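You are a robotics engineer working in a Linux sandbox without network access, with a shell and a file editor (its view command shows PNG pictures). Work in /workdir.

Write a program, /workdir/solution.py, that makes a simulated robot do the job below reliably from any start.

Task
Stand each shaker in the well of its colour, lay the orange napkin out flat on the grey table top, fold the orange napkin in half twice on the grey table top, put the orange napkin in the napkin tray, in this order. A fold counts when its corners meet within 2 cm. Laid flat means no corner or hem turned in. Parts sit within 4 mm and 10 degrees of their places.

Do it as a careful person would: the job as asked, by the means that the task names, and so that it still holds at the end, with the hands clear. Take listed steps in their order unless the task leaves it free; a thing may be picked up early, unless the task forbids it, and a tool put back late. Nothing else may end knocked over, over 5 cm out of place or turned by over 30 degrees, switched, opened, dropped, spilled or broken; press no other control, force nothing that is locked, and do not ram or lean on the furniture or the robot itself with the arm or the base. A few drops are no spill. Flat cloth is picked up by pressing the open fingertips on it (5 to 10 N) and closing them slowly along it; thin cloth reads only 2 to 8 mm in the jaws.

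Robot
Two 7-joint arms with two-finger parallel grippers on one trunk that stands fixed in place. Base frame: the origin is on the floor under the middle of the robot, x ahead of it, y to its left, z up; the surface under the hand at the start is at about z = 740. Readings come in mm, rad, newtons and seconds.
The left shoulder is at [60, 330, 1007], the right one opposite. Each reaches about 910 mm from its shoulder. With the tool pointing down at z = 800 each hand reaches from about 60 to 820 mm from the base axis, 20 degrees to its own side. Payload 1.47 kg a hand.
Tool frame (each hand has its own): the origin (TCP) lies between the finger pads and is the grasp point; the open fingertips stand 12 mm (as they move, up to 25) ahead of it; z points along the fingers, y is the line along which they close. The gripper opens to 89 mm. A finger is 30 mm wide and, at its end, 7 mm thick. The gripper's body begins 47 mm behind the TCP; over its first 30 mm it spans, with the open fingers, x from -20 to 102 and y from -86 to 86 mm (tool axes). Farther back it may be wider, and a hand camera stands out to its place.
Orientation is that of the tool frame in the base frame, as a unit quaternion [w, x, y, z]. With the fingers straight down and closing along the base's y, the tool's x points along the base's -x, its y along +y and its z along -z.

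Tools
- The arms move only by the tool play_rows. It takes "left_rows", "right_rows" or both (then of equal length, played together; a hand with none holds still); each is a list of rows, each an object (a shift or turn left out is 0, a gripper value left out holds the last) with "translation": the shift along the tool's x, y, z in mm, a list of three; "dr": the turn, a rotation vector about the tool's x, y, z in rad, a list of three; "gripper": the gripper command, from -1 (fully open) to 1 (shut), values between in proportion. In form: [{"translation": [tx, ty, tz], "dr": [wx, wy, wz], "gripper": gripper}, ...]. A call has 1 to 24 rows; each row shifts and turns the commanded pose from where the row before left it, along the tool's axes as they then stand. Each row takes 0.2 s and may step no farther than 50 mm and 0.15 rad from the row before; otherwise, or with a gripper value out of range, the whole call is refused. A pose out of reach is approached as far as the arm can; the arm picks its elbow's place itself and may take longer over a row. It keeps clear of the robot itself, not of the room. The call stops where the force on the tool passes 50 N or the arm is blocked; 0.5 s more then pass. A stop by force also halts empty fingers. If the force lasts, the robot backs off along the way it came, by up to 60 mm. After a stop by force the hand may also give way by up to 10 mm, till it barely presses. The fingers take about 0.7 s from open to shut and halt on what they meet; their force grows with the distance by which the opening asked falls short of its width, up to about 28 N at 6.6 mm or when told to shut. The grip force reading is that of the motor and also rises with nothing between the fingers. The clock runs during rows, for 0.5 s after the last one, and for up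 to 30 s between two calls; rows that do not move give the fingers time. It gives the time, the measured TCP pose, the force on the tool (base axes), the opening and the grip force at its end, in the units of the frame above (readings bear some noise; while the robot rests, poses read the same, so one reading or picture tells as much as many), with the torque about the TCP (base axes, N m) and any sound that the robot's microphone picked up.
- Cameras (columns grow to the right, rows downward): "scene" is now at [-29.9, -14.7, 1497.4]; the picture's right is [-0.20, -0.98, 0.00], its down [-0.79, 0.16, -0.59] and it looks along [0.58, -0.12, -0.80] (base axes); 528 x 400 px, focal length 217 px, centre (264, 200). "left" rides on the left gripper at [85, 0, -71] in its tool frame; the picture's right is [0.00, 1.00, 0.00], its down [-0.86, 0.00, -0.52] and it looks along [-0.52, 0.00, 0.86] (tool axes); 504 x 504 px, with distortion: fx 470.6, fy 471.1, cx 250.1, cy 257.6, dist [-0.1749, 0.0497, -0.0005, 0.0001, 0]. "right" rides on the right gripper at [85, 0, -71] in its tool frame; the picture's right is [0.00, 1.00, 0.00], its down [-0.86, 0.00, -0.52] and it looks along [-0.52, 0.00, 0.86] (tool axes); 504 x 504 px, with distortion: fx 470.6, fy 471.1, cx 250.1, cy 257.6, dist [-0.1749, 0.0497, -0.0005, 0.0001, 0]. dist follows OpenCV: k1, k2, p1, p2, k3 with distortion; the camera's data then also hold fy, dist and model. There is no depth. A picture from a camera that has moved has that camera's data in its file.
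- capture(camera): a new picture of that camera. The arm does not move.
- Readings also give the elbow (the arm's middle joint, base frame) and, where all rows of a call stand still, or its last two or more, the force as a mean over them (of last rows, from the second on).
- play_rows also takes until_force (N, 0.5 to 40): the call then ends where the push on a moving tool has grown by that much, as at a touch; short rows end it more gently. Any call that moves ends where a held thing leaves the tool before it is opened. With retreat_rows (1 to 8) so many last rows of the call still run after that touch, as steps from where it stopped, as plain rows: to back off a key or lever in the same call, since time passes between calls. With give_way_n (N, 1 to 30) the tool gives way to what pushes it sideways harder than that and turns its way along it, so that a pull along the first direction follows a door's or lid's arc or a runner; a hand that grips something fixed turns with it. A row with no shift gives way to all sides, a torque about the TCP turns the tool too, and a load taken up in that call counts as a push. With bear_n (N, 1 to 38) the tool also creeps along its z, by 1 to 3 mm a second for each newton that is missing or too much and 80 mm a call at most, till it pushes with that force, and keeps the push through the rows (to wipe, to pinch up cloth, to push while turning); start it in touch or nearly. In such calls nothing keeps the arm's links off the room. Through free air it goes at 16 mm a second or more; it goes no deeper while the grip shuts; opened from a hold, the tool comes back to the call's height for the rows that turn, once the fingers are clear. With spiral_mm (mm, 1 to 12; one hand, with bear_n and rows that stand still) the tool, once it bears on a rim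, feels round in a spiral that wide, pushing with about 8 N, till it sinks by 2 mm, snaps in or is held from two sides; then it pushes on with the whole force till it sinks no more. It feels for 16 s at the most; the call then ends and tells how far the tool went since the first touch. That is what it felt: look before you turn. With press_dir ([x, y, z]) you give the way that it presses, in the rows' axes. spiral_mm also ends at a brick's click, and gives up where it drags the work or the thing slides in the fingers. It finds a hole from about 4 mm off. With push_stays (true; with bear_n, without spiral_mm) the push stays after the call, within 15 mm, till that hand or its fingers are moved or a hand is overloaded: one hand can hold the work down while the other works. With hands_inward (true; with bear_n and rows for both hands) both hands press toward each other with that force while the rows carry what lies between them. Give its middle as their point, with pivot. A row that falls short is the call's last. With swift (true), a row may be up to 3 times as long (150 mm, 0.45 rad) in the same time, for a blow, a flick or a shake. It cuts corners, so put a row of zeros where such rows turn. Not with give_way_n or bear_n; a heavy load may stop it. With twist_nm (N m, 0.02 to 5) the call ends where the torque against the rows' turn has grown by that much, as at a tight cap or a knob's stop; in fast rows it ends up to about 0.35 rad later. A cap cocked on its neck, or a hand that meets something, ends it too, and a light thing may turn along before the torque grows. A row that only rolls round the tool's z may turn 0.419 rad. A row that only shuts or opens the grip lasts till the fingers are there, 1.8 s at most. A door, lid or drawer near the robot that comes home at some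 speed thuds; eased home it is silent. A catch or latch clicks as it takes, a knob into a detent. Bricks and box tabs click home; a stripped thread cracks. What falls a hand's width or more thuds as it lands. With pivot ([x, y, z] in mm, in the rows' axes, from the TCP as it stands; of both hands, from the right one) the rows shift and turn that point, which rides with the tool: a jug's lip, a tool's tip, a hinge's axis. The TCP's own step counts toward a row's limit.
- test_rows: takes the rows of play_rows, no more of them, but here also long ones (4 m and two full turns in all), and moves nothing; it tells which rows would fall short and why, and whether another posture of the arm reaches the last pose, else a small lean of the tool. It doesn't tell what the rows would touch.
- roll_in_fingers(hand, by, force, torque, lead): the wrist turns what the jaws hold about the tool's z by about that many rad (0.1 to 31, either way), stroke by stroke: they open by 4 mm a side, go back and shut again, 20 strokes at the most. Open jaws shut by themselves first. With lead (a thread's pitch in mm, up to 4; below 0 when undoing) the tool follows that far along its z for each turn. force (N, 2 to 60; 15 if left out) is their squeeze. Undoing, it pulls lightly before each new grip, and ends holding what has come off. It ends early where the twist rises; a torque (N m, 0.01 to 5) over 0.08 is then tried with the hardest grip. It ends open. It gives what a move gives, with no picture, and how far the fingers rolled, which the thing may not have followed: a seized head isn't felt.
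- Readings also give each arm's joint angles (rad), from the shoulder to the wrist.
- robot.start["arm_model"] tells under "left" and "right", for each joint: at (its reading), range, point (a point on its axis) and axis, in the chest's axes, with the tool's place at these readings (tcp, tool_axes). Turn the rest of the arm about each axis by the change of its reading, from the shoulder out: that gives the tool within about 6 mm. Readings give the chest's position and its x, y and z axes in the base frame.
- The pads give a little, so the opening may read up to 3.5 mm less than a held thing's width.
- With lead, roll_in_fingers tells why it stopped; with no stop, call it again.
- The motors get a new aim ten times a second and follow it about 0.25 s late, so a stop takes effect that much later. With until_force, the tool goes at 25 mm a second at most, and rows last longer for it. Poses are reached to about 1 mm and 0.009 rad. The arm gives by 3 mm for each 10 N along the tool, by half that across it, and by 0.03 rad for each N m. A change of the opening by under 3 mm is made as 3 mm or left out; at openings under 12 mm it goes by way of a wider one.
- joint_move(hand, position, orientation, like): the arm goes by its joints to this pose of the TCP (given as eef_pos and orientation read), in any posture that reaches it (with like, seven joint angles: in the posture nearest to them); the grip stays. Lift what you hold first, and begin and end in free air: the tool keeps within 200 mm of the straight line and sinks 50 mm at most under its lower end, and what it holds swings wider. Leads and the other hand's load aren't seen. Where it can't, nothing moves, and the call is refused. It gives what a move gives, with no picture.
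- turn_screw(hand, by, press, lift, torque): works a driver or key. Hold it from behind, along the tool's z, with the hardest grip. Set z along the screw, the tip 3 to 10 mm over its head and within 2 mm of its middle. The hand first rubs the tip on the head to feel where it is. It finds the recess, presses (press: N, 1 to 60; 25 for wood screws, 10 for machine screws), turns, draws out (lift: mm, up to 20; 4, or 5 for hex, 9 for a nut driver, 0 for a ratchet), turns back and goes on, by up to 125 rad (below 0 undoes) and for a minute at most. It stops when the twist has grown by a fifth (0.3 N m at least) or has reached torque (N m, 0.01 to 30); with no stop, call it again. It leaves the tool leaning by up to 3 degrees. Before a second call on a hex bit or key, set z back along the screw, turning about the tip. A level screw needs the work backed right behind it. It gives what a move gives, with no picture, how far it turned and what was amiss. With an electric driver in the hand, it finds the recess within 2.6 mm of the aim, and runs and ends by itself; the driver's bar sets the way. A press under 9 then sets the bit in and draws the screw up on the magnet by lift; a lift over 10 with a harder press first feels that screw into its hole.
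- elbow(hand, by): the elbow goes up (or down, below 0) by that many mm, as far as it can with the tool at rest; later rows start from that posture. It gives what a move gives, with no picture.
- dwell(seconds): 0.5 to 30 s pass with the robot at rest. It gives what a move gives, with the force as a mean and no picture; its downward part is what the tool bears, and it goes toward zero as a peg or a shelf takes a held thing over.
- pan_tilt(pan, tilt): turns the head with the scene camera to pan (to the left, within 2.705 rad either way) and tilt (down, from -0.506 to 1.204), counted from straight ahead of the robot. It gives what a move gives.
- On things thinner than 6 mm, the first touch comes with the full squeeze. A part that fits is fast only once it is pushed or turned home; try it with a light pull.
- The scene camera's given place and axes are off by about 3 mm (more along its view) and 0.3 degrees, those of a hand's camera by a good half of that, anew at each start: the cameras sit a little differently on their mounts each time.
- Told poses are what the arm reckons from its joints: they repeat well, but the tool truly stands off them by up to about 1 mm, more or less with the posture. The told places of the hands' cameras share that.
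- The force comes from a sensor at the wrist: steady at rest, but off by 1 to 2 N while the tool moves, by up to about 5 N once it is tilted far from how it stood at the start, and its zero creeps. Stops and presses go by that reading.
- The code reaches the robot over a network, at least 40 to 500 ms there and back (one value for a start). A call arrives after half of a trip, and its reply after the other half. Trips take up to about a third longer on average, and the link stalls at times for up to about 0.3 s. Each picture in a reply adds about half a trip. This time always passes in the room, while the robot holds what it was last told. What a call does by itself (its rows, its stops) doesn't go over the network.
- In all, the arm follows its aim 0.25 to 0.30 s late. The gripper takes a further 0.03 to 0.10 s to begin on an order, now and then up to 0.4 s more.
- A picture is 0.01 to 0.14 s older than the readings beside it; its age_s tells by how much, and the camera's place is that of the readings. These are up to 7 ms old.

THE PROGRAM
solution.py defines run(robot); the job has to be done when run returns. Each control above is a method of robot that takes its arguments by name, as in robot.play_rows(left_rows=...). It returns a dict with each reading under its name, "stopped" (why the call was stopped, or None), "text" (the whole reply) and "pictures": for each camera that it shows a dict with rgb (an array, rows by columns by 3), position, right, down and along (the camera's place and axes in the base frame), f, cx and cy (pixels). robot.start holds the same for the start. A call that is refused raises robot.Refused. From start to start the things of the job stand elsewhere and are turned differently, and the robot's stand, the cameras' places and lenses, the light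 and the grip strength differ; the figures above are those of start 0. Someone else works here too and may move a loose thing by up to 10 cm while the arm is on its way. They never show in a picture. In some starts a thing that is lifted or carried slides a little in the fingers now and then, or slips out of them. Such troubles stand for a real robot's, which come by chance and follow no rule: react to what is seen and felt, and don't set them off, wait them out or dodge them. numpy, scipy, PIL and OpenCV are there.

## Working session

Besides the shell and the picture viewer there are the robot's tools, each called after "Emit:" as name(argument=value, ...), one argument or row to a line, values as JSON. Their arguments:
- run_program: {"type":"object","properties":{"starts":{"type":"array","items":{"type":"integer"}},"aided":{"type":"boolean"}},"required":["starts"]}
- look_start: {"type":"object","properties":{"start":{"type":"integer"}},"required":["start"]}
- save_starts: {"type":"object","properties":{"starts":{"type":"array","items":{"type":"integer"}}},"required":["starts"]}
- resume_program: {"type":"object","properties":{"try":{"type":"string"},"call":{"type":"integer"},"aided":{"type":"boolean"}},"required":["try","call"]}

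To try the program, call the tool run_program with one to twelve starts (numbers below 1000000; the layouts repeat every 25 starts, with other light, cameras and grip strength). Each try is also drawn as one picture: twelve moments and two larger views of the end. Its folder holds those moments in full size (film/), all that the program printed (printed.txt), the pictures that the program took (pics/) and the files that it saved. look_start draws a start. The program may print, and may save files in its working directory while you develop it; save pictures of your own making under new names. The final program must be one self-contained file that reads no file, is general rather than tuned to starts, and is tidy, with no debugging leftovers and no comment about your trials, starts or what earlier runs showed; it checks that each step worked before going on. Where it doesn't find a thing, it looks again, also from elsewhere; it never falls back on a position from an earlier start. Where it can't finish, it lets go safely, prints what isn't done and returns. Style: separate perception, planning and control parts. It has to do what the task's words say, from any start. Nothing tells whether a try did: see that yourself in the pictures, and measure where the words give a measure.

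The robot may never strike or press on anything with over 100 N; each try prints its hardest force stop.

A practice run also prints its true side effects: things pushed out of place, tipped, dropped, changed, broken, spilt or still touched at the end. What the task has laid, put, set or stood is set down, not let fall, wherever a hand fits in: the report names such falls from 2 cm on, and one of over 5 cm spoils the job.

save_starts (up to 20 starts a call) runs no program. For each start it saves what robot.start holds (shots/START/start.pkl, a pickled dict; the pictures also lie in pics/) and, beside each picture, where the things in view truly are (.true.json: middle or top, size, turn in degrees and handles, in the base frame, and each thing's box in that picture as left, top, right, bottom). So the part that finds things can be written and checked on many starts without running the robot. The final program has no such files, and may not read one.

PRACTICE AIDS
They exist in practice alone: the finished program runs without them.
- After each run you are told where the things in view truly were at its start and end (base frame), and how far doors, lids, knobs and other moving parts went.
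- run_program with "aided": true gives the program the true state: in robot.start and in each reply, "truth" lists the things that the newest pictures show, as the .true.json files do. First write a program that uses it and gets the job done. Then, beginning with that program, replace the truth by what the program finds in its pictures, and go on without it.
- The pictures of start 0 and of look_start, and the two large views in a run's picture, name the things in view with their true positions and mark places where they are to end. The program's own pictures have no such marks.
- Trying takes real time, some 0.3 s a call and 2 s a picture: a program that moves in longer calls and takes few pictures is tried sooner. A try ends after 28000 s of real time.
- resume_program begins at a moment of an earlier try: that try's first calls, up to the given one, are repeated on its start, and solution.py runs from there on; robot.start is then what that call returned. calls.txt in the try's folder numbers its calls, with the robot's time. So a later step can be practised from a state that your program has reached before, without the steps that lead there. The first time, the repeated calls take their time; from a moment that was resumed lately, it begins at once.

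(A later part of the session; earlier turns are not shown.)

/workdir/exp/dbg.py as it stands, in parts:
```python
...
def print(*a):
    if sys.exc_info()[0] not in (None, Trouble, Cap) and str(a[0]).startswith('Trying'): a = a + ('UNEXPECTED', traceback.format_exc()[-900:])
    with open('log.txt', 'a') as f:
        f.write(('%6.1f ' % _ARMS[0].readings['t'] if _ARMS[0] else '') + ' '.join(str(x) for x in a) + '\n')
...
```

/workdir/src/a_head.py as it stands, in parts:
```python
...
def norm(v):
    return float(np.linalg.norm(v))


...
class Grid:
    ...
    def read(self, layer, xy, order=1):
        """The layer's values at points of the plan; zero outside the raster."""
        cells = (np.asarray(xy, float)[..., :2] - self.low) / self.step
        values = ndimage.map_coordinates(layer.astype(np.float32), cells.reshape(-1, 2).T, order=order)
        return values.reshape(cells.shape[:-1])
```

Emit:
run_program(
  starts=[75,83,85,86,87,88,89,90,92,93,94,95],
  aided=true,
)

```text
start 75: the program ran to its end; ended at 481 s after 291 calls; force stops 0; side effects: none; picture: runs/081_start75/film.png
truly, at the start (base frame, mm): cruet stand middle [794.0, -65.0, 751.0], turned -49.0 degrees; paprika shaker middle [384.0, -34.0, 772.0], turned -34.0 degrees; garlic shaker middle [606.0, -70.0, 772.0], turned 75.0 degrees; parsley shaker middle [504.0, -34.0, 772.0], turned -74.0 degrees; pepper shaker middle [609.0, -213.0, 772.0], turned 83.0 degrees; sea salt shaker middle [479.0, -123.0, 772.0], turned 113.0 degrees; orange napkin middle [325.0, -372.0, 754.0], its own corners [[277.0, -294.0, 741.0], [265.0, -444.0, 743.0], [394.0, -494.0, 741.0], [396.0, -248.0, 741.0]], 44% lying open; grey table top top [580.0, 175.0, 740.0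], turned 90.0 degrees; napkin tray top [590.0, -370.0, 745.0], turned -90.0 degrees; napkin tray middle [590.0, -370.0, 752.0], turned -90.0 degrees; spacer sleeve middle [475.0, -715.0, 753.0], turned -90.0 degrees; thumb nut middle [535.0, -715.0, 748.0], turned 90.0 degrees; thumb nut middle [595.0, -715.0, 748.0], turned 90.0 degrees; teal t-shirt middle [491.0, 310.0, 742.0], its own corners (two of the hem, then the upper outer ends) [[260.0, 143.0, 742.0], [260.0, 476.0, 742.0], [606.0, 562.0, 743.0], [606.0, 58.0, 743.0]], the middle of its top edge [694.0, 310.0, 742.0], 100% lying open
truly, at the end (base frame, mm): cruet stand middle [794.0, -65.0, 751.0], turned -49.0 degrees; paprika shaker middle [720.0, 19.0, 780.0], turned -11.0 degrees; garlic shaker middle [757.0, -23.0, 780.0], turned 85.0 degrees; parsley shaker middle [795.0, -65.0, 780.0], turned -73.0 degrees; pepper shaker middle [831.0, -108.0, 780.0], turned 37.0 degrees; sea salt shaker middle [868.0, -149.0, 780.0], turned 99.0 degrees; orange napkin middle [580.0, -369.0, 748.0], its own corners [[510.0, -310.0, 750.0], [515.0, -301.0, 750.0], [514.0, -309.0, 751.0], [509.0, -312.0, 750.0]], 26% lying open; grey table top top [580.0, 175.0, 740.0], turned 90.0 degrees; napkin tray top [590.0, -370.0, 745.0], turned -90.0 degrees; teal t-shirt middle [491.0, 310.0, 742.0], its own corners (two of the hem, then the upper outer ends) [[260.0, 143.0, 742.0], [260.0, 476.0, 742.0], [606.0, 562.0, 743.0], [606.0, 58.0, 743.0]], the middle of its top edge [694.0, 310.0, 742.0], 100% lying open; napkin tray middle [590.0, -370.0, 752.0], turned -90.0 degrees

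start 83: the program ran to its end; ended at 531 s after 299 calls; force stops 0; side effects: none; picture: runs/081_start83/film.png
truly, at the start (base frame, mm): cruet stand middle [731.0, -108.0, 751.0], turned -89.0 degrees; paprika shaker middle [835.0, 46.0, 772.0], turned 73.0 degrees; garlic shaker middle [525.0, -190.0, 772.0], turned 99.0 degrees; parsley shaker middle [554.0, 44.0, 772.0], turned -7.0 degrees; pepper shaker middle [593.0, -206.0, 772.0], turned -55.0 degrees; sea salt shaker middle [493.0, -56.0, 772.0], turned 16.0 degrees; orange napkin middle [414.0, -328.0, 755.0], its own corners [[353.0, -253.0, 741.0], [361.0, -400.0, 742.0], [492.0, -409.0, 741.0], [452.0, -224.0, 741.0]], 39% lying open; grey table top top [630.0, 175.0, 740.0], turned 90.0 degrees; napkin tray top [640.0, -370.0, 745.0], turned -90.0 degrees; napkin tray middle [640.0, -370.0, 752.0], turned -90.0 degrees; teal t-shirt middle [541.0, 310.0, 742.0], its own corners (two of the hem, then the upper outer ends) [[310.0, 143.0, 742.0], [310.0, 476.0, 742.0], [656.0, 562.0, 743.0], [656.0, 58.0, 743.0]], the middle of its top edge [744.0, 310.0, 742.0], 100% lying open
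truly, at the end (base frame, mm): cruet stand middle [731.0, -108.0, 751.0], turned -89.0 degrees; paprika shaker middle [729.0, 4.0, 780.0], turned 68.0 degrees; garlic shaker middle [730.0, -53.0, 780.0], turned 152.0 degrees; parsley shaker middle [732.0, -109.0, 780.0], turned 25.0 degrees; pepper shaker middle [733.0, -164.0, 780.0], turned 6.0 degrees; sea salt shaker middle [734.0, -220.0, 780.0], turned 53.0 degrees; orange napkin middle [637.0, -362.0, 748.0], its own corners [[575.0, -295.0, 746.0], [577.0, -294.0, 746.0], [576.0, -296.0, 751.0], [573.0, -298.0, 746.0]], 26% lying open; grey table top top [630.0, 175.0, 740.0], turned 90.0 degrees; napkin tray top [640.0, -370.0, 745.0], turned -90.0 degrees; teal t-shirt middle [541.0, 310.0, 742.0], its own corners (two of the hem, then the upper outer ends) [[310.0, 143.0, 742.0], [310.0, 476.0, 742.0], [656.0, 562.0, 743.0], [656.0, 58.0, 743.0]], the middle of its top edge [744.0, 310.0, 742.0], 100% lying open

start 85: the program ran to its end; ended at 536 s after 290 calls; force stops 0; side effects: none; picture: runs/081_start85/film.png
truly, at the start (base frame, mm): cruet stand middle [685.0, -105.0, 751.0], turned -90.0 degrees; paprika shaker middle [591.0, -52.0, 772.0], turned 24.0 degrees; garlic shaker middle [579.0, -165.0, 772.0], turned -176.0 degrees; parsley shaker middle [394.0, 26.0, 772.0], turned -79.0 degrees; pepper shaker middle [784.0, -173.0, 772.0], turned -139.0 degrees; sea salt shaker middle [548.0, 14.0, 772.0], turned 78.0 degrees; orange napkin middle [366.0, -367.0, 754.0], its own corners [[311.0, -280.0, 741.0], [287.0, -435.0, 743.0], [442.0, -467.0, 741.0], [421.0, -270.0, 741.0]], 42% lying open; grey table top top [580.0, 175.0, 740.0], turned 90.0 degrees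; napkin tray top [590.0, -370.0, 745.0], turned -90.0 degrees; napkin tray middle [590.0, -370.0, 752.0], turned -90.0 degrees; spacer sleeve middle [475.0, -715.0, 753.0], turned -90.0 degrees; spacer sleeve middle [425.0, -715.0, 753.0], turned -90.0 degrees; thumb nut middle [535.0, -715.0, 748.0], turned 90.0 degrees; thumb nut middle [595.0, -715.0, 748.0], turned 90.0 degrees; teal t-shirt middle [491.0, 310.0, 742.0], its own corners (two of the hem, then the upper outer ends) [[259.0, 144.0, 742.0], [259.0, 477.0, 742.0], [606.0, 563.0, 743.0], [606.0, 58.0, 743.0]], the middle of its top edge [694.0, 310.0, 742.0], 100% lying open
truly, at the end (base frame, mm): cruet stand middle [685.0, -105.0, 751.0], turned -90.0 degrees; paprika shaker middle [686.0, 7.0, 780.0], turned 24.0 degrees; garlic shaker middle [685.0, -48.0, 780.0], turned -129.0 degrees; parsley shaker middle [686.0, -106.0, 780.0], turned -66.0 degrees; pepper shaker middle [684.0, -161.0, 780.0], turned -86.0 degrees; sea salt shaker middle [685.0, -217.0, 780.0], turned 103.0 degrees; orange napkin middle [586.0, -365.0, 748.0], its own corners [[520.0, -299.0, 747.0], [524.0, -299.0, 748.0], [525.0, -308.0, 756.0], [521.0, -301.0, 746.0]], 26% lying open; grey table top top [580.0, 175.0, 740.0], turned 90.0 degrees; napkin tray top [590.0, -370.0, 745.0], turned -90.0 degrees; teal t-shirt middle [491.0, 310.0, 742.0], its own corners (two of the hem, then the upper outer ends) [[259.0, 144.0, 742.0], [259.0, 477.0, 742.0], [606.0, 563.0, 743.0], [606.0, 58.0, 743.0]], the middle of its top edge [694.0, 310.0, 742.0], 100% lying open; napkin tray middle [590.0, -370.0, 752.0], turned -90.0 degrees

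start 86: the program ran to its end; ended at 523 s after 324 calls; force stops 0; side effects: none; picture: runs/081_start86/film.png
truly, at the start (base frame, mm): cruet stand middle [687.0, -94.0, 751.0], turned -92.0 degrees; paprika shaker middle [546.0, -92.0, 772.0], turned 19.0 degrees; garlic shaker middle [477.0, -152.0, 772.0], turned -160.0 degrees; parsley shaker middle [847.0, 10.0, 772.0], turned 87.0 degrees; pepper shaker middle [818.0, -173.0, 772.0], turned 37.0 degrees; sea salt shaker middle [598.0, 17.0, 772.0], turned -41.0 degrees; orange napkin middle [352.0, -380.0, 755.0], its own corners [[316.0, -278.0, 741.0], [263.0, -427.0, 742.0], [409.0, -487.0, 741.0], [401.0, -292.0, 743.0]], 39% lying open; grey table top top [580.0, 175.0, 740.0], turned 90.0 degrees; napkin tray top [590.0, -370.0, 745.0], turned -90.0 degrees; napkin tray middle [590.0, -370.0, 752.0], turned -90.0 degrees; spacer sleeve middle [475.0, -715.0, 753.0], turned -90.0 degrees; spacer sleeve middle [425.0, -715.0, 753.0], turned -90.0 degrees; thumb nut middle [535.0, -715.0, 748.0], turned 90.0 degrees; thumb nut middle [595.0, -715.0, 748.0], turned 90.0 degrees; teal t-shirt middle [491.0, 310.0, 742.0], its own corners (two of the hem, then the upper outer ends) [[259.0, 144.0, 742.0], [259.0, 477.0, 742.0], [606.0, 563.0, 743.0], [606.0, 58.0, 743.0]], the middle of its top edge [694.0, 310.0, 742.0], 100% lying open
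truly, at the end (base frame, mm): cruet stand middle [648.0, -91.0, 751.0], turned -108.0 degrees; paprika shaker middle [683.0, 16.0, 780.0], turned 5.0 degrees; garlic shaker middle [666.0, -37.0, 780.0], turned -134.0 degrees; parsley shaker middle [649.0, -91.0, 780.0], turned 119.0 degrees; pepper shaker middle [631.0, -143.0, 780.0], turned 82.0 degrees; sea salt shaker middle [614.0, -197.0, 780.0], turned -31.0 degrees; orange napkin middle [585.0, -374.0, 748.0], its own corners [[516.0, -315.0, 746.0], [516.0, -315.0, 748.0], [515.0, -324.0, 756.0], [514.0, -316.0, 746.0]], 26% lying open; grey table top top [580.0, 175.0, 740.0], turned 90.0 degrees; napkin tray top [590.0, -370.0, 745.0], turned -90.0 degrees; teal t-shirt middle [491.0, 310.0, 742.0], its own corners (two of the hem, then the upper outer ends) [[259.0, 144.0, 742.0], [259.0, 477.0, 742.0], [606.0, 563.0, 743.0], [606.0, 58.0, 743.0]], the middle of its top edge [694.0, 310.0, 742.0], 100% lying open; napkin tray middle [590.0, -370.0, 752.0], turned -90.0 degrees

start 87: the program ran to its end; ended at 566 s after 315 calls; force stops 0; side effects: none; picture: runs/081_start87/film.png
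truly, at the start (base frame, mm): cruet stand middle [672.0, -203.0, 751.0], turned -88.0 degrees; paprika shaker middle [768.0, -151.0, 772.0], turned -132.0 degrees; garlic shaker middle [847.0, -157.0, 772.0], turned -164.0 degrees; parsley shaker middle [504.0, -286.0, 772.0], turned -68.0 degrees; pepper shaker middle [542.0, -194.0, 772.0], turned -106.0 degrees; sea salt shaker middle [594.0, -84.0, 772.0], turned -30.0 degrees; orange napkin middle [350.0, -409.0, 754.0], its own corners [[337.0, -328.0, 741.0], [250.0, -456.0, 763.0], [376.0, -502.0, 741.0], [440.0, -330.0, 741.0]], 39% lying open; grey table top top [580.0, 75.0, 740.0], turned 90.0 degrees; napkin tray top [610.0, -473.0, 745.0], turned -88.0 degrees; napkin tray middle [610.0, -473.0, 752.0], turned -88.0 degrees; folded teal t-shirt middle [425.0, 590.0, 771.0], turned -89.0 degrees; folded teal t-shirt middle [435.0, 595.0, 750.0], turned -91.0 degrees; teal t-shirt middle [491.0, 210.0, 742.0], its own corners (two of the hem, then the upper outer ends) [[260.0, 44.0, 742.0], [259.0, 377.0, 742.0], [606.0, 463.0, 743.0], [606.0, -42.0, 743.0]], the middle of its top edge [694.0, 210.0, 742.0], 100% lying open
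truly, at the end (base frame, mm): cruet stand middle [672.0, -203.0, 751.0], turned -88.0 degrees; paprika shaker middle [668.0, -91.0, 780.0], turned -126.0 degrees; garlic shaker middle [671.0, -148.0, 780.0], turned -98.0 degrees; parsley shaker middle [672.0, -204.0, 780.0], turned -5.0 degrees; pepper shaker middle [674.0, -258.0, 780.0], turned -56.0 degrees; sea salt shaker middle [676.0, -314.0, 780.0], turned -113.0 degrees; orange napkin middle [602.0, -477.0, 748.0], its own corners [[534.0, -415.0, 746.0], [533.0, -418.0, 747.0], [534.0, -426.0, 759.0], [533.0, -418.0, 746.0]], 27% lying open; grey table top top [580.0, 75.0, 740.0], turned 90.0 degrees; napkin tray top [610.0, -473.0, 745.0], turned -88.0 degrees; folded teal t-shirt middle [425.0, 590.0, 771.0], turned -89.0 degrees; folded teal t-shirt middle [435.0, 595.0, 750.0], turned -91.0 degrees; teal t-shirt middle [491.0, 210.0, 742.0], its own corners (two of the hem, then the upper outer ends) [[260.0, 44.0, 742.0], [259.0, 377.0, 742.0], [606.0, 463.0, 743.0], [606.0, -42.0, 743.0]], the middle of its top edge [694.0, 210.0, 742.0], 100% lying open

start 88: the program ran to its end; ended at 471 s after 273 calls; force stops 0; side effects: none; picture: runs/081_start88/film.png
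truly, at the start (base frame, mm): cruet stand middle [666.0, -106.0, 751.0], turned -89.0 degrees; paprika shaker middle [597.0, -65.0, 772.0], turned 80.0 degrees; garlic shaker middle [850.0, -23.0, 772.0], turned -172.0 degrees; parsley shaker middle [552.0, -5.0, 772.0], turned -111.0 degrees; pepper shaker middle [538.0, -84.0, 772.0], turned 167.0 degrees; sea salt shaker middle [530.0, -156.0, 772.0], turned -71.0 degrees; orange napkin middle [321.0, -336.0, 754.0], its own corners [[287.0, -253.0, 741.0], [248.0, -407.0, 743.0], [388.0, -432.0, 741.0], [374.0, -232.0, 741.0]], 41% lying open; grey table top top [580.0, 175.0, 740.0], turned 90.0 degrees; napkin tray top [590.0, -370.0, 745.0], turned -90.0 degrees; napkin tray middle [590.0, -370.0, 752.0], turned -90.0 degrees; teal t-shirt middle [491.0, 310.0, 742.0], its own corners (two of the hem, then the upper outer ends) [[259.0, 144.0, 742.0], [259.0, 477.0, 742.0], [606.0, 563.0, 743.0], [606.0, 58.0, 743.0]], the middle of its top edge [694.0, 310.0, 742.0], 100% lying open; spacer sleeve middle [475.0, -715.0, 753.0], turned -90.0 degrees; spacer sleeve middle [425.0, -715.0, 753.0], turned -90.0 degrees; thumb nut middle [535.0, -715.0, 748.0], turned 90.0 degrees
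truly, at the end (base frame, mm): cruet stand middle [666.0, -106.0, 751.0], turned -89.0 degrees; paprika shaker middle [665.0, 6.0, 780.0], turned 82.0 degrees; garlic shaker middle [665.0, -49.0, 780.0], turned -118.0 degrees; parsley shaker middle [666.0, -105.0, 780.0], turned -83.0 degrees; pepper shaker middle [667.0, -162.0, 780.0], turned -166.0 degrees; sea salt shaker middle [668.0, -217.0, 780.0], turned -31.0 degrees; orange napkin middle [584.0, -370.0, 748.0], its own corners [[517.0, -309.0, 746.0], [517.0, -308.0, 747.0], [518.0, -317.0, 756.0], [514.0, -310.0, 746.0]], 26% lying open; grey table top top [580.0, 175.0, 740.0], turned 90.0 degrees; napkin tray top [590.0, -370.0, 745.0], turned -90.0 degrees; teal t-shirt middle [491.0, 310.0, 742.0], its own corners (two of the hem, then the upper outer ends) [[259.0, 144.0, 742.0], [259.0, 477.0, 742.0], [606.0, 563.0, 743.0], [606.0, 58.0, 743.0]], the middle of its top edge [694.0, 310.0, 742.0], 100% lying open; napkin tray middle [590.0, -370.0, 752.0], turned -90.0 degrees

start 89: the program ran to its end; ended at 579 s after 348 calls; force stops 0; side effects: none; picture: runs/081_start89/film.png
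truly, at the start (base frame, mm): cruet stand middle [792.0, -182.0, 751.0], turned 81.0 degrees; paprika shaker middle [600.0, -107.0, 772.0], turned -132.0 degrees; garlic shaker middle [605.0, -34.0, 772.0], turned -126.0 degrees; parsley shaker middle [675.0, -25.0, 772.0], turned -64.0 degrees; pepper shaker middle [499.0, -217.0, 772.0], turned -119.0 degrees; sea salt shaker middle [543.0, 4.0, 772.0], turned -90.0 degrees; orange napkin middle [339.0, -382.0, 755.0], its own corners [[295.0, -296.0, 759.0], [249.0, -442.0, 743.0], [396.0, -486.0, 741.0], [372.0, -272.0, 741.0]], 39% lying open; grey table top top [580.0, 175.0, 740.0], turned 90.0 degrees; napkin tray top [590.0, -370.0, 745.0], turned -90.0 degrees; napkin tray middle [590.0, -370.0, 752.0], turned -90.0 degrees; spacer sleeve middle [475.0, -715.0, 753.0], turned -90.0 degrees; spacer sleeve middle [425.0, -715.0, 753.0], turned -90.0 degrees; thumb nut middle [535.0, -715.0, 748.0], turned 90.0 degrees; thumb nut middle [595.0, -715.0, 748.0], turned 90.0 degrees; teal t-shirt middle [491.0, 310.0, 742.0], its own corners (two of the hem, then the upper outer ends) [[259.0, 144.0, 742.0], [259.0, 477.0, 742.0], [606.0, 563.0, 743.0], [606.0, 58.0, 743.0]], the middle of its top edge [694.0, 310.0, 742.0], 100% lying open
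truly, at the end (base frame, mm): cruet stand middle [792.0, -182.0, 751.0], turned 81.0 degrees; paprika shaker middle [775.0, -293.0, 780.0], turned -101.0 degrees; garlic shaker middle [784.0, -238.0, 780.0], turned -108.0 degrees; parsley shaker middle [792.0, -181.0, 780.0], turned -39.0 degrees; pepper shaker middle [802.0, -127.0, 780.0], turned -77.0 degrees; sea salt shaker middle [811.0, -71.0, 780.0], turned -96.0 degrees; orange napkin middle [583.0, -368.0, 748.0], its own corners [[513.0, -307.0, 748.0], [518.0, -301.0, 748.0], [523.0, -306.0, 749.0], [511.0, -311.0, 747.0]], 26% lying open; grey table top top [580.0, 175.0, 740.0], turned 90.0 degrees; napkin tray top [590.0, -370.0, 745.0], turned -90.0 degrees; teal t-shirt middle [491.0, 310.0, 742.0], its own corners (two of the hem, then the upper outer ends) [[259.0, 144.0, 742.0], [259.0, 477.0, 742.0], [606.0, 563.0, 743.0], [606.0, 58.0, 743.0]], the middle of its top edge [694.0, 310.0, 742.0], 100% lying open; napkin tray middle [590.0, -370.0, 752.0], turned -90.0 degrees

start 90: the program ran to its end; ended at 561 s after 326 calls; force stops 0; side effects: none; picture: runs/081_start90/film.png
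truly, at the start (base frame, mm): cruet stand middle [798.0, -27.0, 751.0], turned -78.0 degrees; paprika shaker middle [464.0, 8.0, 772.0], turned 76.0 degrees; garlic shaker middle [484.0, -54.0, 772.0], turned -36.0 degrees; parsley shaker middle [693.0, -147.0, 772.0], turned 38.0 degrees; pepper shaker middle [596.0, -107.0, 772.0], turned 129.0 degrees; sea salt shaker middle [634.0, 21.0, 772.0], turned 114.0 degrees; orange napkin middle [352.0, -369.0, 755.0], its own corners [[284.0, -275.0, 741.0], [269.0, -435.0, 743.0], [406.0, -472.0, 741.0], [417.0, -303.0, 741.0]], 39% lying open; grey table top top [580.0, 175.0, 740.0], turned 90.0 degrees; napkin tray top [698.0, -356.0, 745.0], turned -100.0 degrees; teal t-shirt middle [491.0, 310.0, 742.0], its own corners (two of the hem, then the upper outer ends) [[259.0, 144.0, 742.0], [259.0, 477.0, 742.0], [606.0, 563.0, 743.0], [606.0, 58.0, 743.0]], the middle of its top edge [694.0, 310.0, 742.0], 100% lying open
truly, at the end (base frame, mm): cruet stand middle [798.0, -27.0, 751.0], turned -78.0 degrees; paprika shaker middle [774.0, 83.0, 780.0], turned 65.0 degrees; garlic shaker middle [786.0, 28.0, 780.0], turned -45.0 degrees; parsley shaker middle [799.0, -26.0, 780.0], turned 45.0 degrees; pepper shaker middle [811.0, -81.0, 780.0], turned 113.0 degrees; sea salt shaker middle [823.0, -136.0, 780.0], turned 96.0 degrees; orange napkin middle [698.0, -353.0, 748.0], its own corners [[646.0, -277.0, 747.0], [647.0, -278.0, 749.0], [646.0, -289.0, 756.0], [646.0, -278.0, 746.0]], 26% lying open; grey table top top [580.0, 175.0, 740.0], turned 90.0 degrees; napkin tray top [698.0, -356.0, 745.0], turned -100.0 degrees; teal t-shirt middle [491.0, 310.0, 742.0], its own corners (two of the hem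, then the upper outer ends) [[259.0, 144.0, 742.0], [259.0, 477.0, 742.0], [606.0, 563.0, 743.0], [606.0, 58.0, 743.0]], the middle of its top edge [694.0, 310.0, 742.0], 100% lying open

start 92: the program ran to its end; ended at 640 s after 387 calls; force stops 0; side effects: none; picture: runs/081_start92/film.png
truly, at the start (base frame, mm): cruet stand middle [812.0, -68.0, 751.0], turned 112.0 degrees; paprika shaker middle [617.0, -54.0, 772.0], turned -102.0 degrees; garlic shaker middle [439.0, 35.0, 772.0], turned -160.0 degrees; parsley shaker middle [645.0, 27.0, 772.0], turned -142.0 degrees; pepper shaker middle [452.0, -43.0, 772.0], turned 34.0 degrees; sea salt shaker middle [536.0, -126.0, 772.0], turned 91.0 degrees; orange napkin middle [354.0, -374.0, 756.0], its own corners [[326.0, -283.0, 741.0], [288.0, -430.0, 743.0], [391.0, -483.0, 741.0], [439.0, -285.0, 741.0]], 39% lying open; grey table top top [580.0, 175.0, 740.0], turned 90.0 degrees; napkin tray top [642.0, -341.0, 745.0], turned -93.0 degrees; teal t-shirt middle [491.0, 310.0, 742.0], its own corners (two of the hem, then the upper outer ends) [[259.0, 144.0, 742.0], [259.0, 477.0, 742.0], [606.0, 563.0, 743.0], [606.0, 58.0, 743.0]], the middle of its top edge [694.0, 310.0, 742.0], 100% lying open; napkin tray middle [642.0, -341.0, 752.0], turned -93.0 degrees
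truly, at the end (base frame, mm): cruet stand middle [812.0, -68.0, 751.0], turned 112.0 degrees; paprika shaker middle [855.0, -171.0, 780.0], turned -117.0 degrees; garlic shaker middle [834.0, -119.0, 780.0], turned -179.0 degrees; parsley shaker middle [813.0, -67.0, 780.0], turned -154.0 degrees; pepper shaker middle [791.0, -16.0, 780.0], turned 33.0 degrees; sea salt shaker middle [771.0, 36.0, 780.0], turned 82.0 degrees; orange napkin middle [647.0, -340.0, 748.0], its own corners [[587.0, -275.0, 746.0], [587.0, -269.0, 746.0], [596.0, -265.0, 748.0], [601.0, -269.0, 755.0]], 27% lying open; grey table top top [580.0, 175.0, 740.0], turned 90.0 degrees; napkin tray top [642.0, -341.0, 745.0], turned -93.0 degrees; teal t-shirt middle [491.0, 310.0, 742.0], its own corners (two of the hem, then the upper outer ends) [[259.0, 144.0, 742.0], [259.0, 477.0, 742.0], [606.0, 563.0, 743.0], [606.0, 58.0, 743.0]], the middle of its top edge [694.0, 310.0, 742.0], 100% lying open

start 93: the program ran to its end; ended at 607 s after 340 calls; force stops 0; side effects: none; picture: runs/081_start93/film.png
truly, at the start (base frame, mm): cruet stand middle [876.0, 117.0, 751.0], turned 45.0 degrees; paprika shaker middle [593.0, 105.0, 772.0], turned -43.0 degrees; garlic shaker middle [689.0, -6.0, 772.0], turned -82.0 degrees; parsley shaker middle [706.0, 187.0, 772.0], turned -30.0 degrees; pepper shaker middle [678.0, 123.0, 772.0], turned 90.0 degrees; sea salt shaker middle [564.0, 279.0, 772.0], turned 175.0 degrees; orange napkin middle [463.0, -144.0, 753.0], its own corners [[393.0, -52.0, 750.0], [374.0, -214.0, 743.0], [541.0, -239.0, 741.0], [505.0, -92.0, 741.0]], 42% lying open; grey table top top [680.0, 375.0, 740.0], turned 90.0 degrees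; napkin tray top [690.0, -170.0, 745.0], turned -90.0 degrees; napkin tray middle [690.0, -170.0, 752.0], turned -90.0 degrees; teal t-shirt middle [591.0, 510.0, 742.0], its own corners (two of the hem, then the upper outer ends) [[360.0, 343.0, 742.0], [360.0, 676.0, 742.0], [706.0, 762.0, 743.0], [706.0, 258.0, 743.0]], the middle of its top edge [794.0, 510.0, 742.0], 100% lying open; folded teal t-shirt middle [525.0, 890.0, 771.0], turned -89.0 degrees; folded teal t-shirt middle [535.0, 894.0, 750.0], turned -91.0 degrees
truly, at the end (base frame, mm): cruet stand middle [881.0, 114.0, 751.0], turned 46.0 degrees; paprika shaker middle [803.0, 34.0, 780.0], turned -44.0 degrees; garlic shaker middle [843.0, 74.0, 780.0], turned -92.0 degrees; parsley shaker middle [882.0, 114.0, 780.0], turned -60.0 degrees; pepper shaker middle [920.0, 154.0, 780.0], turned 69.0 degrees; sea salt shaker middle [958.0, 195.0, 780.0], turned 156.0 degrees; orange napkin middle [684.0, -164.0, 749.0], its own corners [[621.0, -94.0, 746.0], [624.0, -96.0, 747.0], [626.0, -102.0, 756.0], [616.0, -103.0, 746.0]], 26% lying open; grey table top top [680.0, 375.0, 740.0], turned 90.0 degrees; napkin tray top [690.0, -170.0, 745.0], turned -90.0 degrees; spacer sleeve middle [525.0, -515.0, 753.0], turned -90.0 degrees; spacer sleeve middle [575.0, -515.0, 753.0], turned -90.0 degrees

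start 94: the program ran to its end; ended at 552 s after 308 calls; force stops 0; side effects: none; picture: runs/081_start94/film.png
truly, at the start (base frame, mm): cruet stand middle [747.0, -105.0, 751.0], turned -113.0 degrees; paprika shaker middle [447.0, -182.0, 772.0], turned -81.0 degrees; garlic shaker middle [620.0, -217.0, 772.0], turned -92.0 degrees; parsley shaker middle [591.0, -151.0, 772.0], turned -142.0 degrees; pepper shaker middle [564.0, -23.0, 772.0], turned 127.0 degrees; sea salt shaker middle [525.0, -91.0, 772.0], turned -77.0 degrees; orange napkin middle [357.0, -342.0, 756.0], its own corners [[309.0, -245.0, 741.0], [271.0, -398.0, 743.0], [394.0, -449.0, 741.0], [438.0, -270.0, 741.0]], 39% lying open; grey table top top [580.0, 175.0, 740.0], turned 90.0 degrees; napkin tray top [590.0, -370.0, 745.0], turned -90.0 degrees; napkin tray middle [590.0, -370.0, 752.0], turned -90.0 degrees
truly, at the end (base frame, mm): cruet stand middle [747.0, -105.0, 751.0], turned -113.0 degrees; paprika shaker middle [791.0, -2.0, 780.0], turned -78.0 degrees; garlic shaker middle [770.0, -53.0, 780.0], turned -72.0 degrees; parsley shaker middle [748.0, -104.0, 780.0], turned -123.0 degrees; pepper shaker middle [725.0, -155.0, 780.0], turned 140.0 degrees; sea salt shaker middle [703.0, -208.0, 780.0], turned -63.0 degrees; orange napkin middle [587.0, -370.0, 748.0], its own corners [[522.0, -309.0, 746.0], [520.0, -306.0, 747.0], [518.0, -312.0, 756.0], [522.0, -315.0, 746.0]], 26% lying open; grey table top top [580.0, 175.0, 740.0], turned 90.0 degrees; napkin tray top [590.0, -370.0, 745.0], turned -90.0 degrees; teal t-shirt middle [491.0, 310.0, 742.0], its own corners (two of the hem, then the upper outer ends) [[259.0, 144.0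, 742.0], [259.0, 477.0, 742.0], [606.0, 563.0, 743.0], [606.0, 58.0, 743.0]], the middle of its top edge [694.0, 310.0, 742.0], 100% lying open; napkin tray middle [590.0, -370.0, 752.0], turned -90.0 degrees

start 95: the program ran to its end; ended at 629 s after 364 calls; force stops 0; side effects: none; picture: runs/081_start95/film.png
truly, at the start (base frame, mm): cruet stand middle [695.0, -110.0, 751.0], turned -88.0 degrees; paprika shaker middle [574.0, -117.0, 772.0], turned -105.0 degrees; garlic shaker middle [572.0, -193.0, 772.0], turned -164.0 degrees; parsley shaker middle [476.0, -32.0, 772.0], turned -50.0 degrees; pepper shaker middle [838.0, -66.0, 772.0], turned 27.0 degrees; sea salt shaker middle [415.0, -137.0, 772.0], turned -69.0 degrees; orange napkin middle [366.0, -341.0, 753.0], its own corners [[312.0, -240.0, 741.0], [284.0, -396.0, 743.0], [419.0, -432.0, 748.0], [405.0, -233.0, 741.0]], 42% lying open; grey table top top [580.0, 175.0, 740.0], turned 90.0 degrees; napkin tray top [590.0, -370.0, 745.0], turned -90.0 degrees; napkin tray middle [590.0, -370.0, 752.0], turned -90.0 degrees; teal t-shirt middle [491.0, 310.0, 742.0], its own corners (two of the hem, then the upper outer ends) [[259.0, 144.0, 742.0], [259.0, 477.0, 742.0], [606.0, 563.0, 743.0], [606.0, 58.0, 743.0]], the middle of its top edge [694.0, 310.0, 742.0], 100% lying open
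truly, at the end (base frame, mm): cruet stand middle [695.0, -110.0, 751.0], turned -88.0 degrees; paprika shaker middle [691.0, 3.0, 780.0], turned -44.0 degrees; garlic shaker middle [692.0, -53.0, 780.0], turned -116.0 degrees; parsley shaker middle [694.0, -110.0, 780.0], turned -16.0 degrees; pepper shaker middle [698.0, -165.0, 780.0], turned 76.0 degrees; sea salt shaker middle [699.0, -222.0, 780.0], turned -28.0 degrees; orange napkin middle [580.0, -367.0, 748.0], its own corners [[510.0, -304.0, 750.0], [518.0, -297.0, 748.0], [518.0, -308.0, 752.0], [507.0, -312.0, 749.0]], 28% lying open; grey table top top [580.0, 175.0, 740.0], turned 90.0 degrees; napkin tray top [590.0, -370.0, 745.0], turned -90.0 degrees; teal t-shirt middle [491.0, 310.0, 742.0], its own corners (two of the hem, then the upper outer ends) [[259.0, 144.0, 742.0], [259.0, 477.0, 742.0], [606.0, 563.0, 743.0], [606.0, 58.0, 743.0]], the middle of its top edge [694.0, 310.0, 742.0], 100% lying open; napkin tray middle [590.0, -370.0, 752.0], turned -90.0 degrees
```

```bash
cd /workdir; grep -v -E "n0[0-9]+c?\.png|TRUTH|  rub | carry " runs/081_start86/log.txt | sed 's/array//g; s/, */,/g; s/  */ /g' | cut -c1-210 | head -60; echo; grep -h -E "Trying|STOPPED|SHORT|UNEXP|SWING" runs/081_start*/log.txt | cut -c1-200
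```

```text
 15.5 = find_tray Slab(centre=([ 589.,-367.]),yaw=0.0,size=(196.0,196.0),top=764.0)
 15.5 = survey []
 15.5 > bring_home call 11 ['red']
 41.9 > bring_home call 28 ['yellow']
 67.1 > bring_home call 45 ['green']
 89.9 > bring_home call 60 ['black']
 110.4 Trying again: the black shaker has left the fingers
 124.9 = find_tray Slab(centre=([ 589.,-367.]),yaw=0.0,size=(196.0,196.0),top=764.0)
 124.9 = survey []
 124.9 > bring_home call 86 ['black']
 153.1 > bring_home call 103 ['blue']
 187.5 = find_tray Slab(centre=([ 589.,-367.]),yaw=0.0,size=(196.0,196.0),top=764.0)
 187.5 = survey []
 187.5 = plan_work_area Slab(centre=([394.,-84.]),yaw=0.0,size=(273.0,273.0),top=740.0)
 187.5 = plan_stand_retreat None
 199.2 = plan_spread Spread(corners={'left': Corner(tip=([ 317.6,-277.2]),outward=([0.2,1. ]),along=665,sharpness=0.9331147539549942,bared=49.0,doubt=0.11615675233546434),'right': Corner(tip=([ 264.7,-424.1]),o
 199.2 > hang_and_lay call 133 []
 201.5 > take_corner call 134 ['left',-0.230525927119984,1.0]
 215.7 > take_corner call 142 ['right',-0.45411698973274284,1.0]
 241.4 = pull_taut 223.8
 275.3 = corner_flaws (([ 2.4,15. ,3.5,22.1]),([ 2.2,3. ,1.3,21. ]))
 275.3 = plan_touch_ups [TouchUp(kind='stroke',corner=1,gap=15.049453488227085),TouchUp(kind='stroke',corner=3,gap=22.081893752669856)]
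 275.3 > touch_up call 173 [TouchUp(kind='stroke',corner=1,gap=15.049453488227085)]
 282.0 = hem_crossing [ 266.9 -216.6]
 290.4 > touch_up call 181 [TouchUp(kind='stroke',corner=3,gap=22.081893752669856)]
 299.6 = hem_crossing [534.4 47.6]
 322.1 = corner_flaws (([2.5,1. ,2.9,5.3]),([ 1.2,2.3,0.7,16.4]))
 322.1 = plan_touch_ups [TouchUp(kind='bend',corner=3,gap=5.285736917413452)]
 322.1 > touch_up call 200 [TouchUp(kind='bend',corner=3,gap=5.285736917413452)]
 330.1 = hem_crossing [544.4 52.5]
 330.1 > bend_back call 204 ['left',-0.8089061908492325]
 356.8 = corner_flaws (([ 2.5,1.1,2.8,-0.1]),([1.3,1.9,1.3,2. ]))
 356.8 = plan_touch_ups []
 365.6 = without_camera_error Quad(corners=([[ 275.8,60.9],[ 267.7,-210.6],[ 539.6,-219.3],[ 545.3,53.8]]))
 365.6 = plan_squaring None
 365.6 > make_fold call 222 []
 368.8 SWING left refused [ 364.6 399.8 1125.3] [410.1 40.4 870. ] [-0.3,-1.0,-0.0,2.5,0.2,1.1,-0.4]
 416.7 = without_camera_error Quad(corners=([[ 331.9,53.1],[ 330.7,-221.7],[ 465.9,-221.9],[ 467.3,51.9]]))
 416.7 > flip_over call 242 []
 431.9 = corner_shift [2.7 5. ]
 443.6 > press_hem call 257 []
 469.3 = find_tray Slab(centre=([ 591.,-367.]),yaw=0.0,size=(196.0,196.0),top=764.0)
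 471.6 > put_in_tray call 273 []
 488.7 = trailing_angle -0.2756000544902668
 488.7 true angle -0.21
 491.3 = trailing_angle -0.10674252373071136
 491.3 true angle -0.03
 493.7 = trailing_angle -0.03945245414316423
 493.7 true angle 0.07
 505.5 = find_tray Slab(centre=([ 591.,-367.]),yaw=0.0,size=(196.0,196.0),top=764.0)
 516.0 = find_tray Slab(centre=([ 589.,-367.]),yaw=0.0,size=(196.0,196.0),top=764.0)
 516.0 = survey []

 257.1    STOPPED stopped in row 2 (right hand): the held thing left the tool; the commanded pose is now the measured one
 305.4    SWING right refused [ 403.5 -266.2 1089. ] [ 339.6  -35.4 1135.2] [0.0, -0.4, 0.1, 2.1, 0.1, 1.5, 1.6]
 315.3    SWING left refused [ 364.4  399.3 1125.3] [382.1  15.3 870. ] [-0.3, -1.0, -0.0, 2.5, 0.2, 1.1, -0.4]
 364.3    SWING left refused [ 364.7  399.8 1125.2] [443.9  60.  870. ] [-0.3, -1.0, -0.0, 2.5, 0.2, 1.1, -0.4]
 357.6    SWING left refused [ 364.5  400.  1125.5] [399.5  34.2 870. ] [-0.3, -1.0, -0.0, 2.5, 0.2, 1.1, -0.4]
 110.4 Trying again: the black shaker has left the fingers
 368.8    SWING left refused [ 364.6  399.8 1125.3] [410.1  40.4 870. ] [-0.3, -1.0, -0.0, 2.5, 0.2, 1.1, -0.4]
  82.4 Trying again: the green shaker is not where it stood
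 300.8    STOPPED stopped in row 11 (left hand): the arm was blocked (forearm on the robot's body); the commanded pose is now the measured one
 301.9    STOPPED stopped in row 2 (left hand): the arm was blocked (arm near the robot's body); the commanded pose is now the measured one
 338.1    STOPPED stopped in row 2 (right hand): the held thing left the tool; the commanded pose is now the measured one
 353.1    STOPPED stopped in row 2 (right hand): the held thing left the tool; the commanded pose is now the measured one
 368.5    STOPPED stopped in row 2 (right hand): the held thing left the tool; the commanded pose is now the measured one
 396.2    SWING left refused [ 364.5  399.6 1125.3] [398.3 -83.  870. ] [-0.3, -1.0, -0.0, 2.5, 0.2, 1.1, -0.4]
 158.4    SWING right wound [ 250.  -328.5 1135.3] [ 249.3 -329.  1135.2] [-0.9, -0.9, 0.1, 2.3, -2.6, -1.4, 2.4]
 310.4    SWING left refused [ 364.2  400.  1125.2] [391.5  34.9 870. ] [-0.3, -1.0, -0.0, 2.5, 0.2, 1.1, -0.4]
 189.8 Trying again: the napkin's corner cannot be taken where it now lies
 299.0    STOPPED stopped in row 2 (right hand): the held thing left the tool; the commanded pose is now the measured one
 304.3 Trying again: the napkin has been moved
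 350.6    STOPPED stopped in row 2 (right hand): the held thing left the tool; the commanded pose is now the measured one
 409.0    SWING left refused [ 364.4  400.  1124.8] [390.   21.9 870. ] [-0.3, -1.0, -0.0, 2.5, 0.2, 1.1, -0.4]
 323.3    STOPPED stopped in row 2 (right hand): the held thing left the tool; the commanded pose is now the measured one
 384.9    SWING left refused [ 364.5  400.1 1125.5] [409.8  62.5 870. ] [-0.3, -1.0, -0.0, 2.5, 0.2, 1.1, -0.4]
 393.8    SHORT ['right hand out of reach, approached as far as the arm can: row 4 (row 4: the arm would meet the other arm; short by 4.0 mm and 0.0 rad)']
 458.0    SWING left refused [ 364.3  400.  1125.6] [402.1  57.5 870. ] [-0.3, -1.0, -0.0, 2.5, 0.2, 1.1, -0.4]
 572.8 Trying again: the fingers get no hold on the folded napkin
 574.1    SHORT ['left hand out of reach, approached as far as the arm can: row 1 (row 1: the arm is stretched; short by 7.0 mm and 0.0 rad)']
 318.7    STOPPED stopped in row 2 (left hand): the held thing left the tool; the commanded pose is now the measured one
 347.1    SWING left refused [ 364.   399.7 1125.6] [396.3  33.7 870. ] [-0.3, -1.0, -0.0, 2.5, 0.2, 1.1, -0.4]
 476.4 Trying again: the fingers get no hold on the folded napkin
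  33.4    STOPPED stopped in row 7 (right hand): the held thing left the tool; the commanded pose is now the measured one
  33.4 Trying again: the red shaker has left the fingers
 142.3 Trying again: the black shaker is not in the fingers
 375.2    STOPPED stopped in row 18 (right hand): the arm was blocked; the commanded pose is now the measured one
 454.9    SWING left refused [ 364.6  400.1 1125.3] [405.3  29.9 870. ] [-0.3, -1.0, 0.0, 2.5, 0.2, 1.1, -0.4]
```

```bash
cd /workdir; cat > t70.py <<'EOF'
import re,sys,glob,ast,numpy as np
for d in sorted(glob.glob('runs/%s_start*'%sys.argv[1])):
    L=open(d+'/log.txt').read().split('\n'); last=None; out=[]; seq=[]
    for l in L:
        m=re.search(r'TRUTH\s+(\[\[.*\]\]) (\S+) (\S+) sides (\[.*\]) diag (\d+) (\d+)',l)
        if m and 'tow' not in l: last=(np.array(ast.literal_eval(m[1])),m[2],m[3],m[4],int(m[5]),int(m[6]))
        m=re.search(r'> (\w+) call',l)
        if m:
            f=m[1]
            if f in('hang_and_lay','slide_napkin','draw_out','square_up','make_fold','flip_over','press_hem','put_in_tray','touch_up'): seq.append({'hang_and_lay':'H','slide_napkin':'s','draw_out':'D','square_up':'Q','make_fold':'1','flip_over':'2','press_hem':'p','put_in_tray':'T','touch_up':'t'}[f])
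            if f in ('make_fold','square_up'): out.append('%s open %s top %s z %s sides %s diag %d'%(f[:4],last[1],last[2],last[0][:,2].tolist(),last[3],last[4]-last[5]))
            if f=='flip_over':
                c=last[0]; D=sorted(np.linalg.norm(c[i]-c[j]) for i in range(4) for j in range(i))
                out.append('fold1 %d %d top %s'%(D[0],D[1],last[2]))
            if f in('press_hem','put_in_tray'):
                c=last[0]; out.append('fold2 %d top %s'%(max(np.linalg.norm(c[i]-c[j]) for i in range(4) for j in range(i)),last[2]))
    c=last[0]; out.append('END %d top %s'%(max(np.linalg.norm(c[i]-c[j]) for i in range(4) for j in range(i)),last[2]))
    print(d[5:],''.join(seq)); print('    '+'\n    '.join([o for o in out if 'open' in o])); print('    '+' | '.join(o for o in out if 'open' not in o))
EOF
python3 t70.py 081
```

```text
081_start75 Httt12pT
    make open 0.99 top 747.0 z [741, 743, 747, 741] sides [274, 275, 271, 275] diag 4
    fold1 3 4 top 749.0 | fold2 20 top 760.0 | fold2 14 top 759.0 | END 12 top 762.0
081_start83 Httt12pT
    make open 0.99 top 747.0 z [741, 747, 741, 743] sides [268, 269, 275, 276] diag 8
    fold1 4 11 top 754.0 | fold2 11 top 759.0 | fold2 7 top 757.0 | END 6 top 761.0
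081_start85 Httt12pT
    make open 0.99 top 747.0 z [742, 747, 741, 746] sides [271, 272, 272, 274] diag 10
    fold1 7 7 top 750.0 | fold2 17 top 760.0 | fold2 11 top 755.0 | END 13 top 761.0
081_start86 Httt12pT
    make open 0.99 top 750.0 z [744, 747, 741, 743] sides [268, 273, 276, 271] diag -2
    fold1 4 9 top 754.0 | fold2 21 top 761.0 | fold2 11 top 756.0 | END 13 top 760.0
081_start87 sHttt12pT
    make open 0.99 top 753.0 z [741, 753, 741, 741] sides [272, 271, 274, 276] diag 8
    fold1 4 14 top 755.0 | fold2 16 top 760.0 | fold2 12 top 756.0 | END 17 top 759.0
081_start88 Htt12pT
    make open 0.99 top 747.0 z [741, 747, 741, 741] sides [268, 273, 273, 271] diag 3
    fold1 1 10 top 750.0 | fold2 14 top 759.0 | fold2 11 top 755.0 | END 12 top 761.0
081_start89 HHttttt12pT
    make open 0.98 top 748.0 z [741, 743, 741, 741] sides [272, 270, 272, 273] diag -1
    fold1 5 8 top 755.0 | fold2 11 top 772.0 | fold2 10 top 756.0 | END 13 top 760.0
081_start90 Httt12pT
    make open 0.98 top 749.0 z [741, 747, 741, 749] sides [274, 273, 274, 274] diag 6
    fold1 8 9 top 755.0 | fold2 20 top 761.0 | fold2 15 top 757.0 | END 15 top 760.0
081_start92 HHttttQ12pTT
    squa open 0.98 top 747.0 z [741, 741, 741, 747] sides [266, 274, 271, 266] diag 12
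    make open 1.0 top 747.0 z [741, 741, 741, 747] sides [271, 273, 273, 270] diag -6
    fold1 5 13 top 752.0 | fold2 14 top 761.0 | fold2 11 top 753.0 | fold2 13 top 754.0 | END 17 top 762.0
081_start93 Httt12pT
    make open 1.0 top 746.0 z [741, 746, 741, 741] sides [273, 273, 271, 276] diag 11
    fold1 8 11 top 758.0 | fold2 18 top 773.0 | fold2 15 top 768.0 | END 14 top 766.0
081_start94 Httt12pTT
    make open 0.99 top 747.0 z [744, 747, 741, 744] sides [270, 272, 274, 276] diag 7
    fold1 5 10 top 753.0 | fold2 18 top 760.0 | fold2 11 top 758.0 | fold2 12 top 755.0 | END 11 top 770.0
081_start95 HHtt12pT
    make open 1.0 top 747.0 z [741, 741, 741, 741] sides [274, 270, 274, 274] diag 10
    fold1 7 9 top 750.0 | fold2 16 top 759.0 | fold2 15 top 761.0 | END 18 top 763.0
```

```bash
cd /workdir; ls runs/081_start86/pics | head -80 | tr '\n' ' '; echo; sed -n 1,90p runs/081_start86/calls.txt | tr '\n' ';' | cut -c1-3000; echo; sed -n 1,80p runs/081_start86/joints.txt | cut -c1-52,88-104,140-160 | sed -n 35,62p
```

```text
000_left.json 000_left.png 000_right.json 000_right.png 000_scene.json 000_scene.png 004_scene.json 004_scene.png 007_left.json 007_left.png 008_right.json 008_right.png 012_left.json 012_left.png 013_right.json 013_right.png 018_right.json 018_right.png 023_right.json 023_right.png 025_right.json 025_right.png 039_right.json 039_right.png 044_right.json 044_right.png 046_right.json 046_right.png 058_right.json 058_right.png 063_right.json 063_right.png 065_right.json 065_right.png 077_right.json 077_right.png 082_right.json 082_right.png 084_right.json 084_right.png 096_scene.json 096_scene.png 099_left.json 099_left.png 100_right.json 100_right.png 104_left.json 104_left.png 105_right.json 105_right.png 110_right.json 110_right.png 115_right.json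 115_right.png 117_right.json 117_right.png 128_right.json 128_right.png 132_right.json 132_right.png 135_right.json 135_right.png 147_scene.json 147_scene.png 150_left.json 150_left.png 151_right.json 151_right.png 155_left.json 155_left.png 156_right.json 156_right.png 160_right.json 160_right.png 165_left.json 165_left.png 175_right.json 175_right.png 203_right.json 203_right.png 
1 3.1 s joint_move;2 7.4 s joint_move;3 7.5 s capture;4 9.5 s joint_move;5 11.1 s play_rows;6 11.2 s capture;7 11.3 s capture;8 13.5 s joint_move;9 15.5 s joint_move;10 15.7 s capture;11 15.9 s capture;12 20.9 s joint_move;13 22.4 s joint_move;14 23.8 s play_rows;15 23.9 s capture;16 24.7 s play_rows;17 27.6 s play_rows;18 29.2 s play_rows;19 29.4 s capture;20 32.4 s play_rows;21 32.5 s capture;22 33.8 s play_rows;23 35.0 s play_rows;24 36.2 s play_rows;25 37.4 s play_rows;26 39.5 s play_rows;27 40.5 s play_rows;28 41.9 s play_rows;29 43.9 s play_rows;30 46.8 s joint_move;31 48.2 s play_rows;32 48.3 s capture;33 49.2 s play_rows;34 52.0 s play_rows;35 53.6 s play_rows;36 53.7 s capture;37 56.8 s play_rows;38 56.9 s capture;39 58.3 s play_rows;40 59.5 s play_rows;41 60.8 s play_rows;42 62.0 s play_rows;43 64.1 s play_rows;44 65.1 s play_rows;45 67.1 s play_rows;46 70.5 s play_rows;47 70.5 s capture;48 72.2 s play_rows;49 75.8 s play_rows;50 77.4 s play_rows;51 77.5 s capture;52 80.4 s play_rows;53 80.5 s capture;54 81.8 s play_rows;55 83.0 s play_rows;56 84.2 s play_rows;57 85.4 s play_rows;58 87.5 s play_rows;59 88.5 s play_rows;60 89.9 s play_rows;61 92.7 s play_rows;62 92.8 s capture;63 94.4 s play_rows;64 97.2 s play_rows;65 100.0 s play_rows;66 100.1 s capture;67 103.0 s play_rows;68 103.1 s capture;69 105.8 s play_rows;70 106.7 s play_rows;71 107.9 s play_rows;72 109.0 s play_rows;73 110.4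 s play_rows;74 111.4 s play_rows;75 112.8 s play_rows;76 115.7 s joint_move;77 117.0 s play_rows;78 117.0 s capture;79 119.1 s joint_move;80 120.7 s play_rows;81 120.8 s capture;82 120.9 s capture;83 123.0 s joint_move;84 124.9 s joint_move;85 125.0 s capture;86 125.1 s capture;87 130.5 s joint_move;88 132.2 s joint_move;89 133.6 s play_rows;90 133.7 s capture;

  70.5 move<glide<travel                         -0..38  364  400 1120.11  0.35  846   11 
  72.2 move<grip_rigid<grasp_shaker              -0..38  364  400 1120.09  0.35  848   11 
  75.8 move<feel_down<grip_rigid                 -0..38  364  400 1120.05  0.34  849   11 
  77.4 move<grip_rigid<grasp_shaker              -0..38  364  400 1120.06  0.34  849   11 
  80.4 move<bring_home<seat_standing_shakers     -0..38  364  400 1120.47 -0.85  670 -141 
  81.8 move<seat_shaker<bring_home               -0..38  364  400 1120.43 -0.80  689  -92 
  83.0 move<settle<seat_shaker                   -0..38  364  400 1120.42 -0.80  687  -91 
  84.2 move<settle<seat_shaker                   -0..38  364  400 1120.42 -0.80  687  -91 
  85.4 move<settle<seat_shaker                   -0..38  364  400 1120.42 -0.80  688  -91 
  87.5 move<feel_down<seat_shaker                -0..38  364  400 1120.40 -0.83  689  -92 
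  88.5 move<set_gap<seat_shaker                  -0..38  364  400 1120.40 -0.82  687  -92 
  89.9 move<lift<seat_shaker                     -0..38  364  400 1120.44 -0.79  688  -91 
  92.7 move<glide<travel                         -0..38  364  400 1120.61  0.39  820 -171 
  94.4 move<grip_rigid<grasp_shaker              -0..38  364  400 1120.55  0.40  819 -172 
  97.2 move<feel_down<grip_rigid                 -0..38  364  400 1120.48  0.43  819 -172 
 100.0 move<grip_rigid<grasp_shaker              -0..38  364  400 1120.48  0.43  819 -171 
 103.0 move<bring_home<seat_standing_shakers     -0..38  364  400 1120.63 -0.68  664 -195 
 105.8 move<bring_home<seat_standing_shakers     -0..38  364  400 1120.55  0.42  819 -172 
 106.7 move<set_down<bring_home                  -0..38  364  400 1120.53  0.42  822 -171 
 107.9 move<feel_down<set_down                   -0..38  364  400 1120.51  0.42  823 -171 
 109.0 move<set_gap<set_down                     -0..38  364  400 1120.51  0.42  823 -171 
 110.4 move<lift<set_down                        -0..38  364  400 1120.59  0.38  823 -172 
 111.4 move<set_gap<free_hands                   -0..38  364  400 1120.59  0.38  823 -170 
 112.8 move<lift<free_hands                      -0..38  364  400 1120.68  0.34  823 -171 
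 115.7 swing<_sw<travel                          -0..38  364  400 1121.09 -0.37  364 -400 
 117.0 move<glide<travel                         -0..38  364  400 1121.09 -0.38  364 -400 
 119.1 swing<_sw<travel                           0..65  374  109 1161.09 -0.38  364 -401 
 120.7 move<glide<travel                          0..64  374  111 1161.18 -0.16  374 -309 
```

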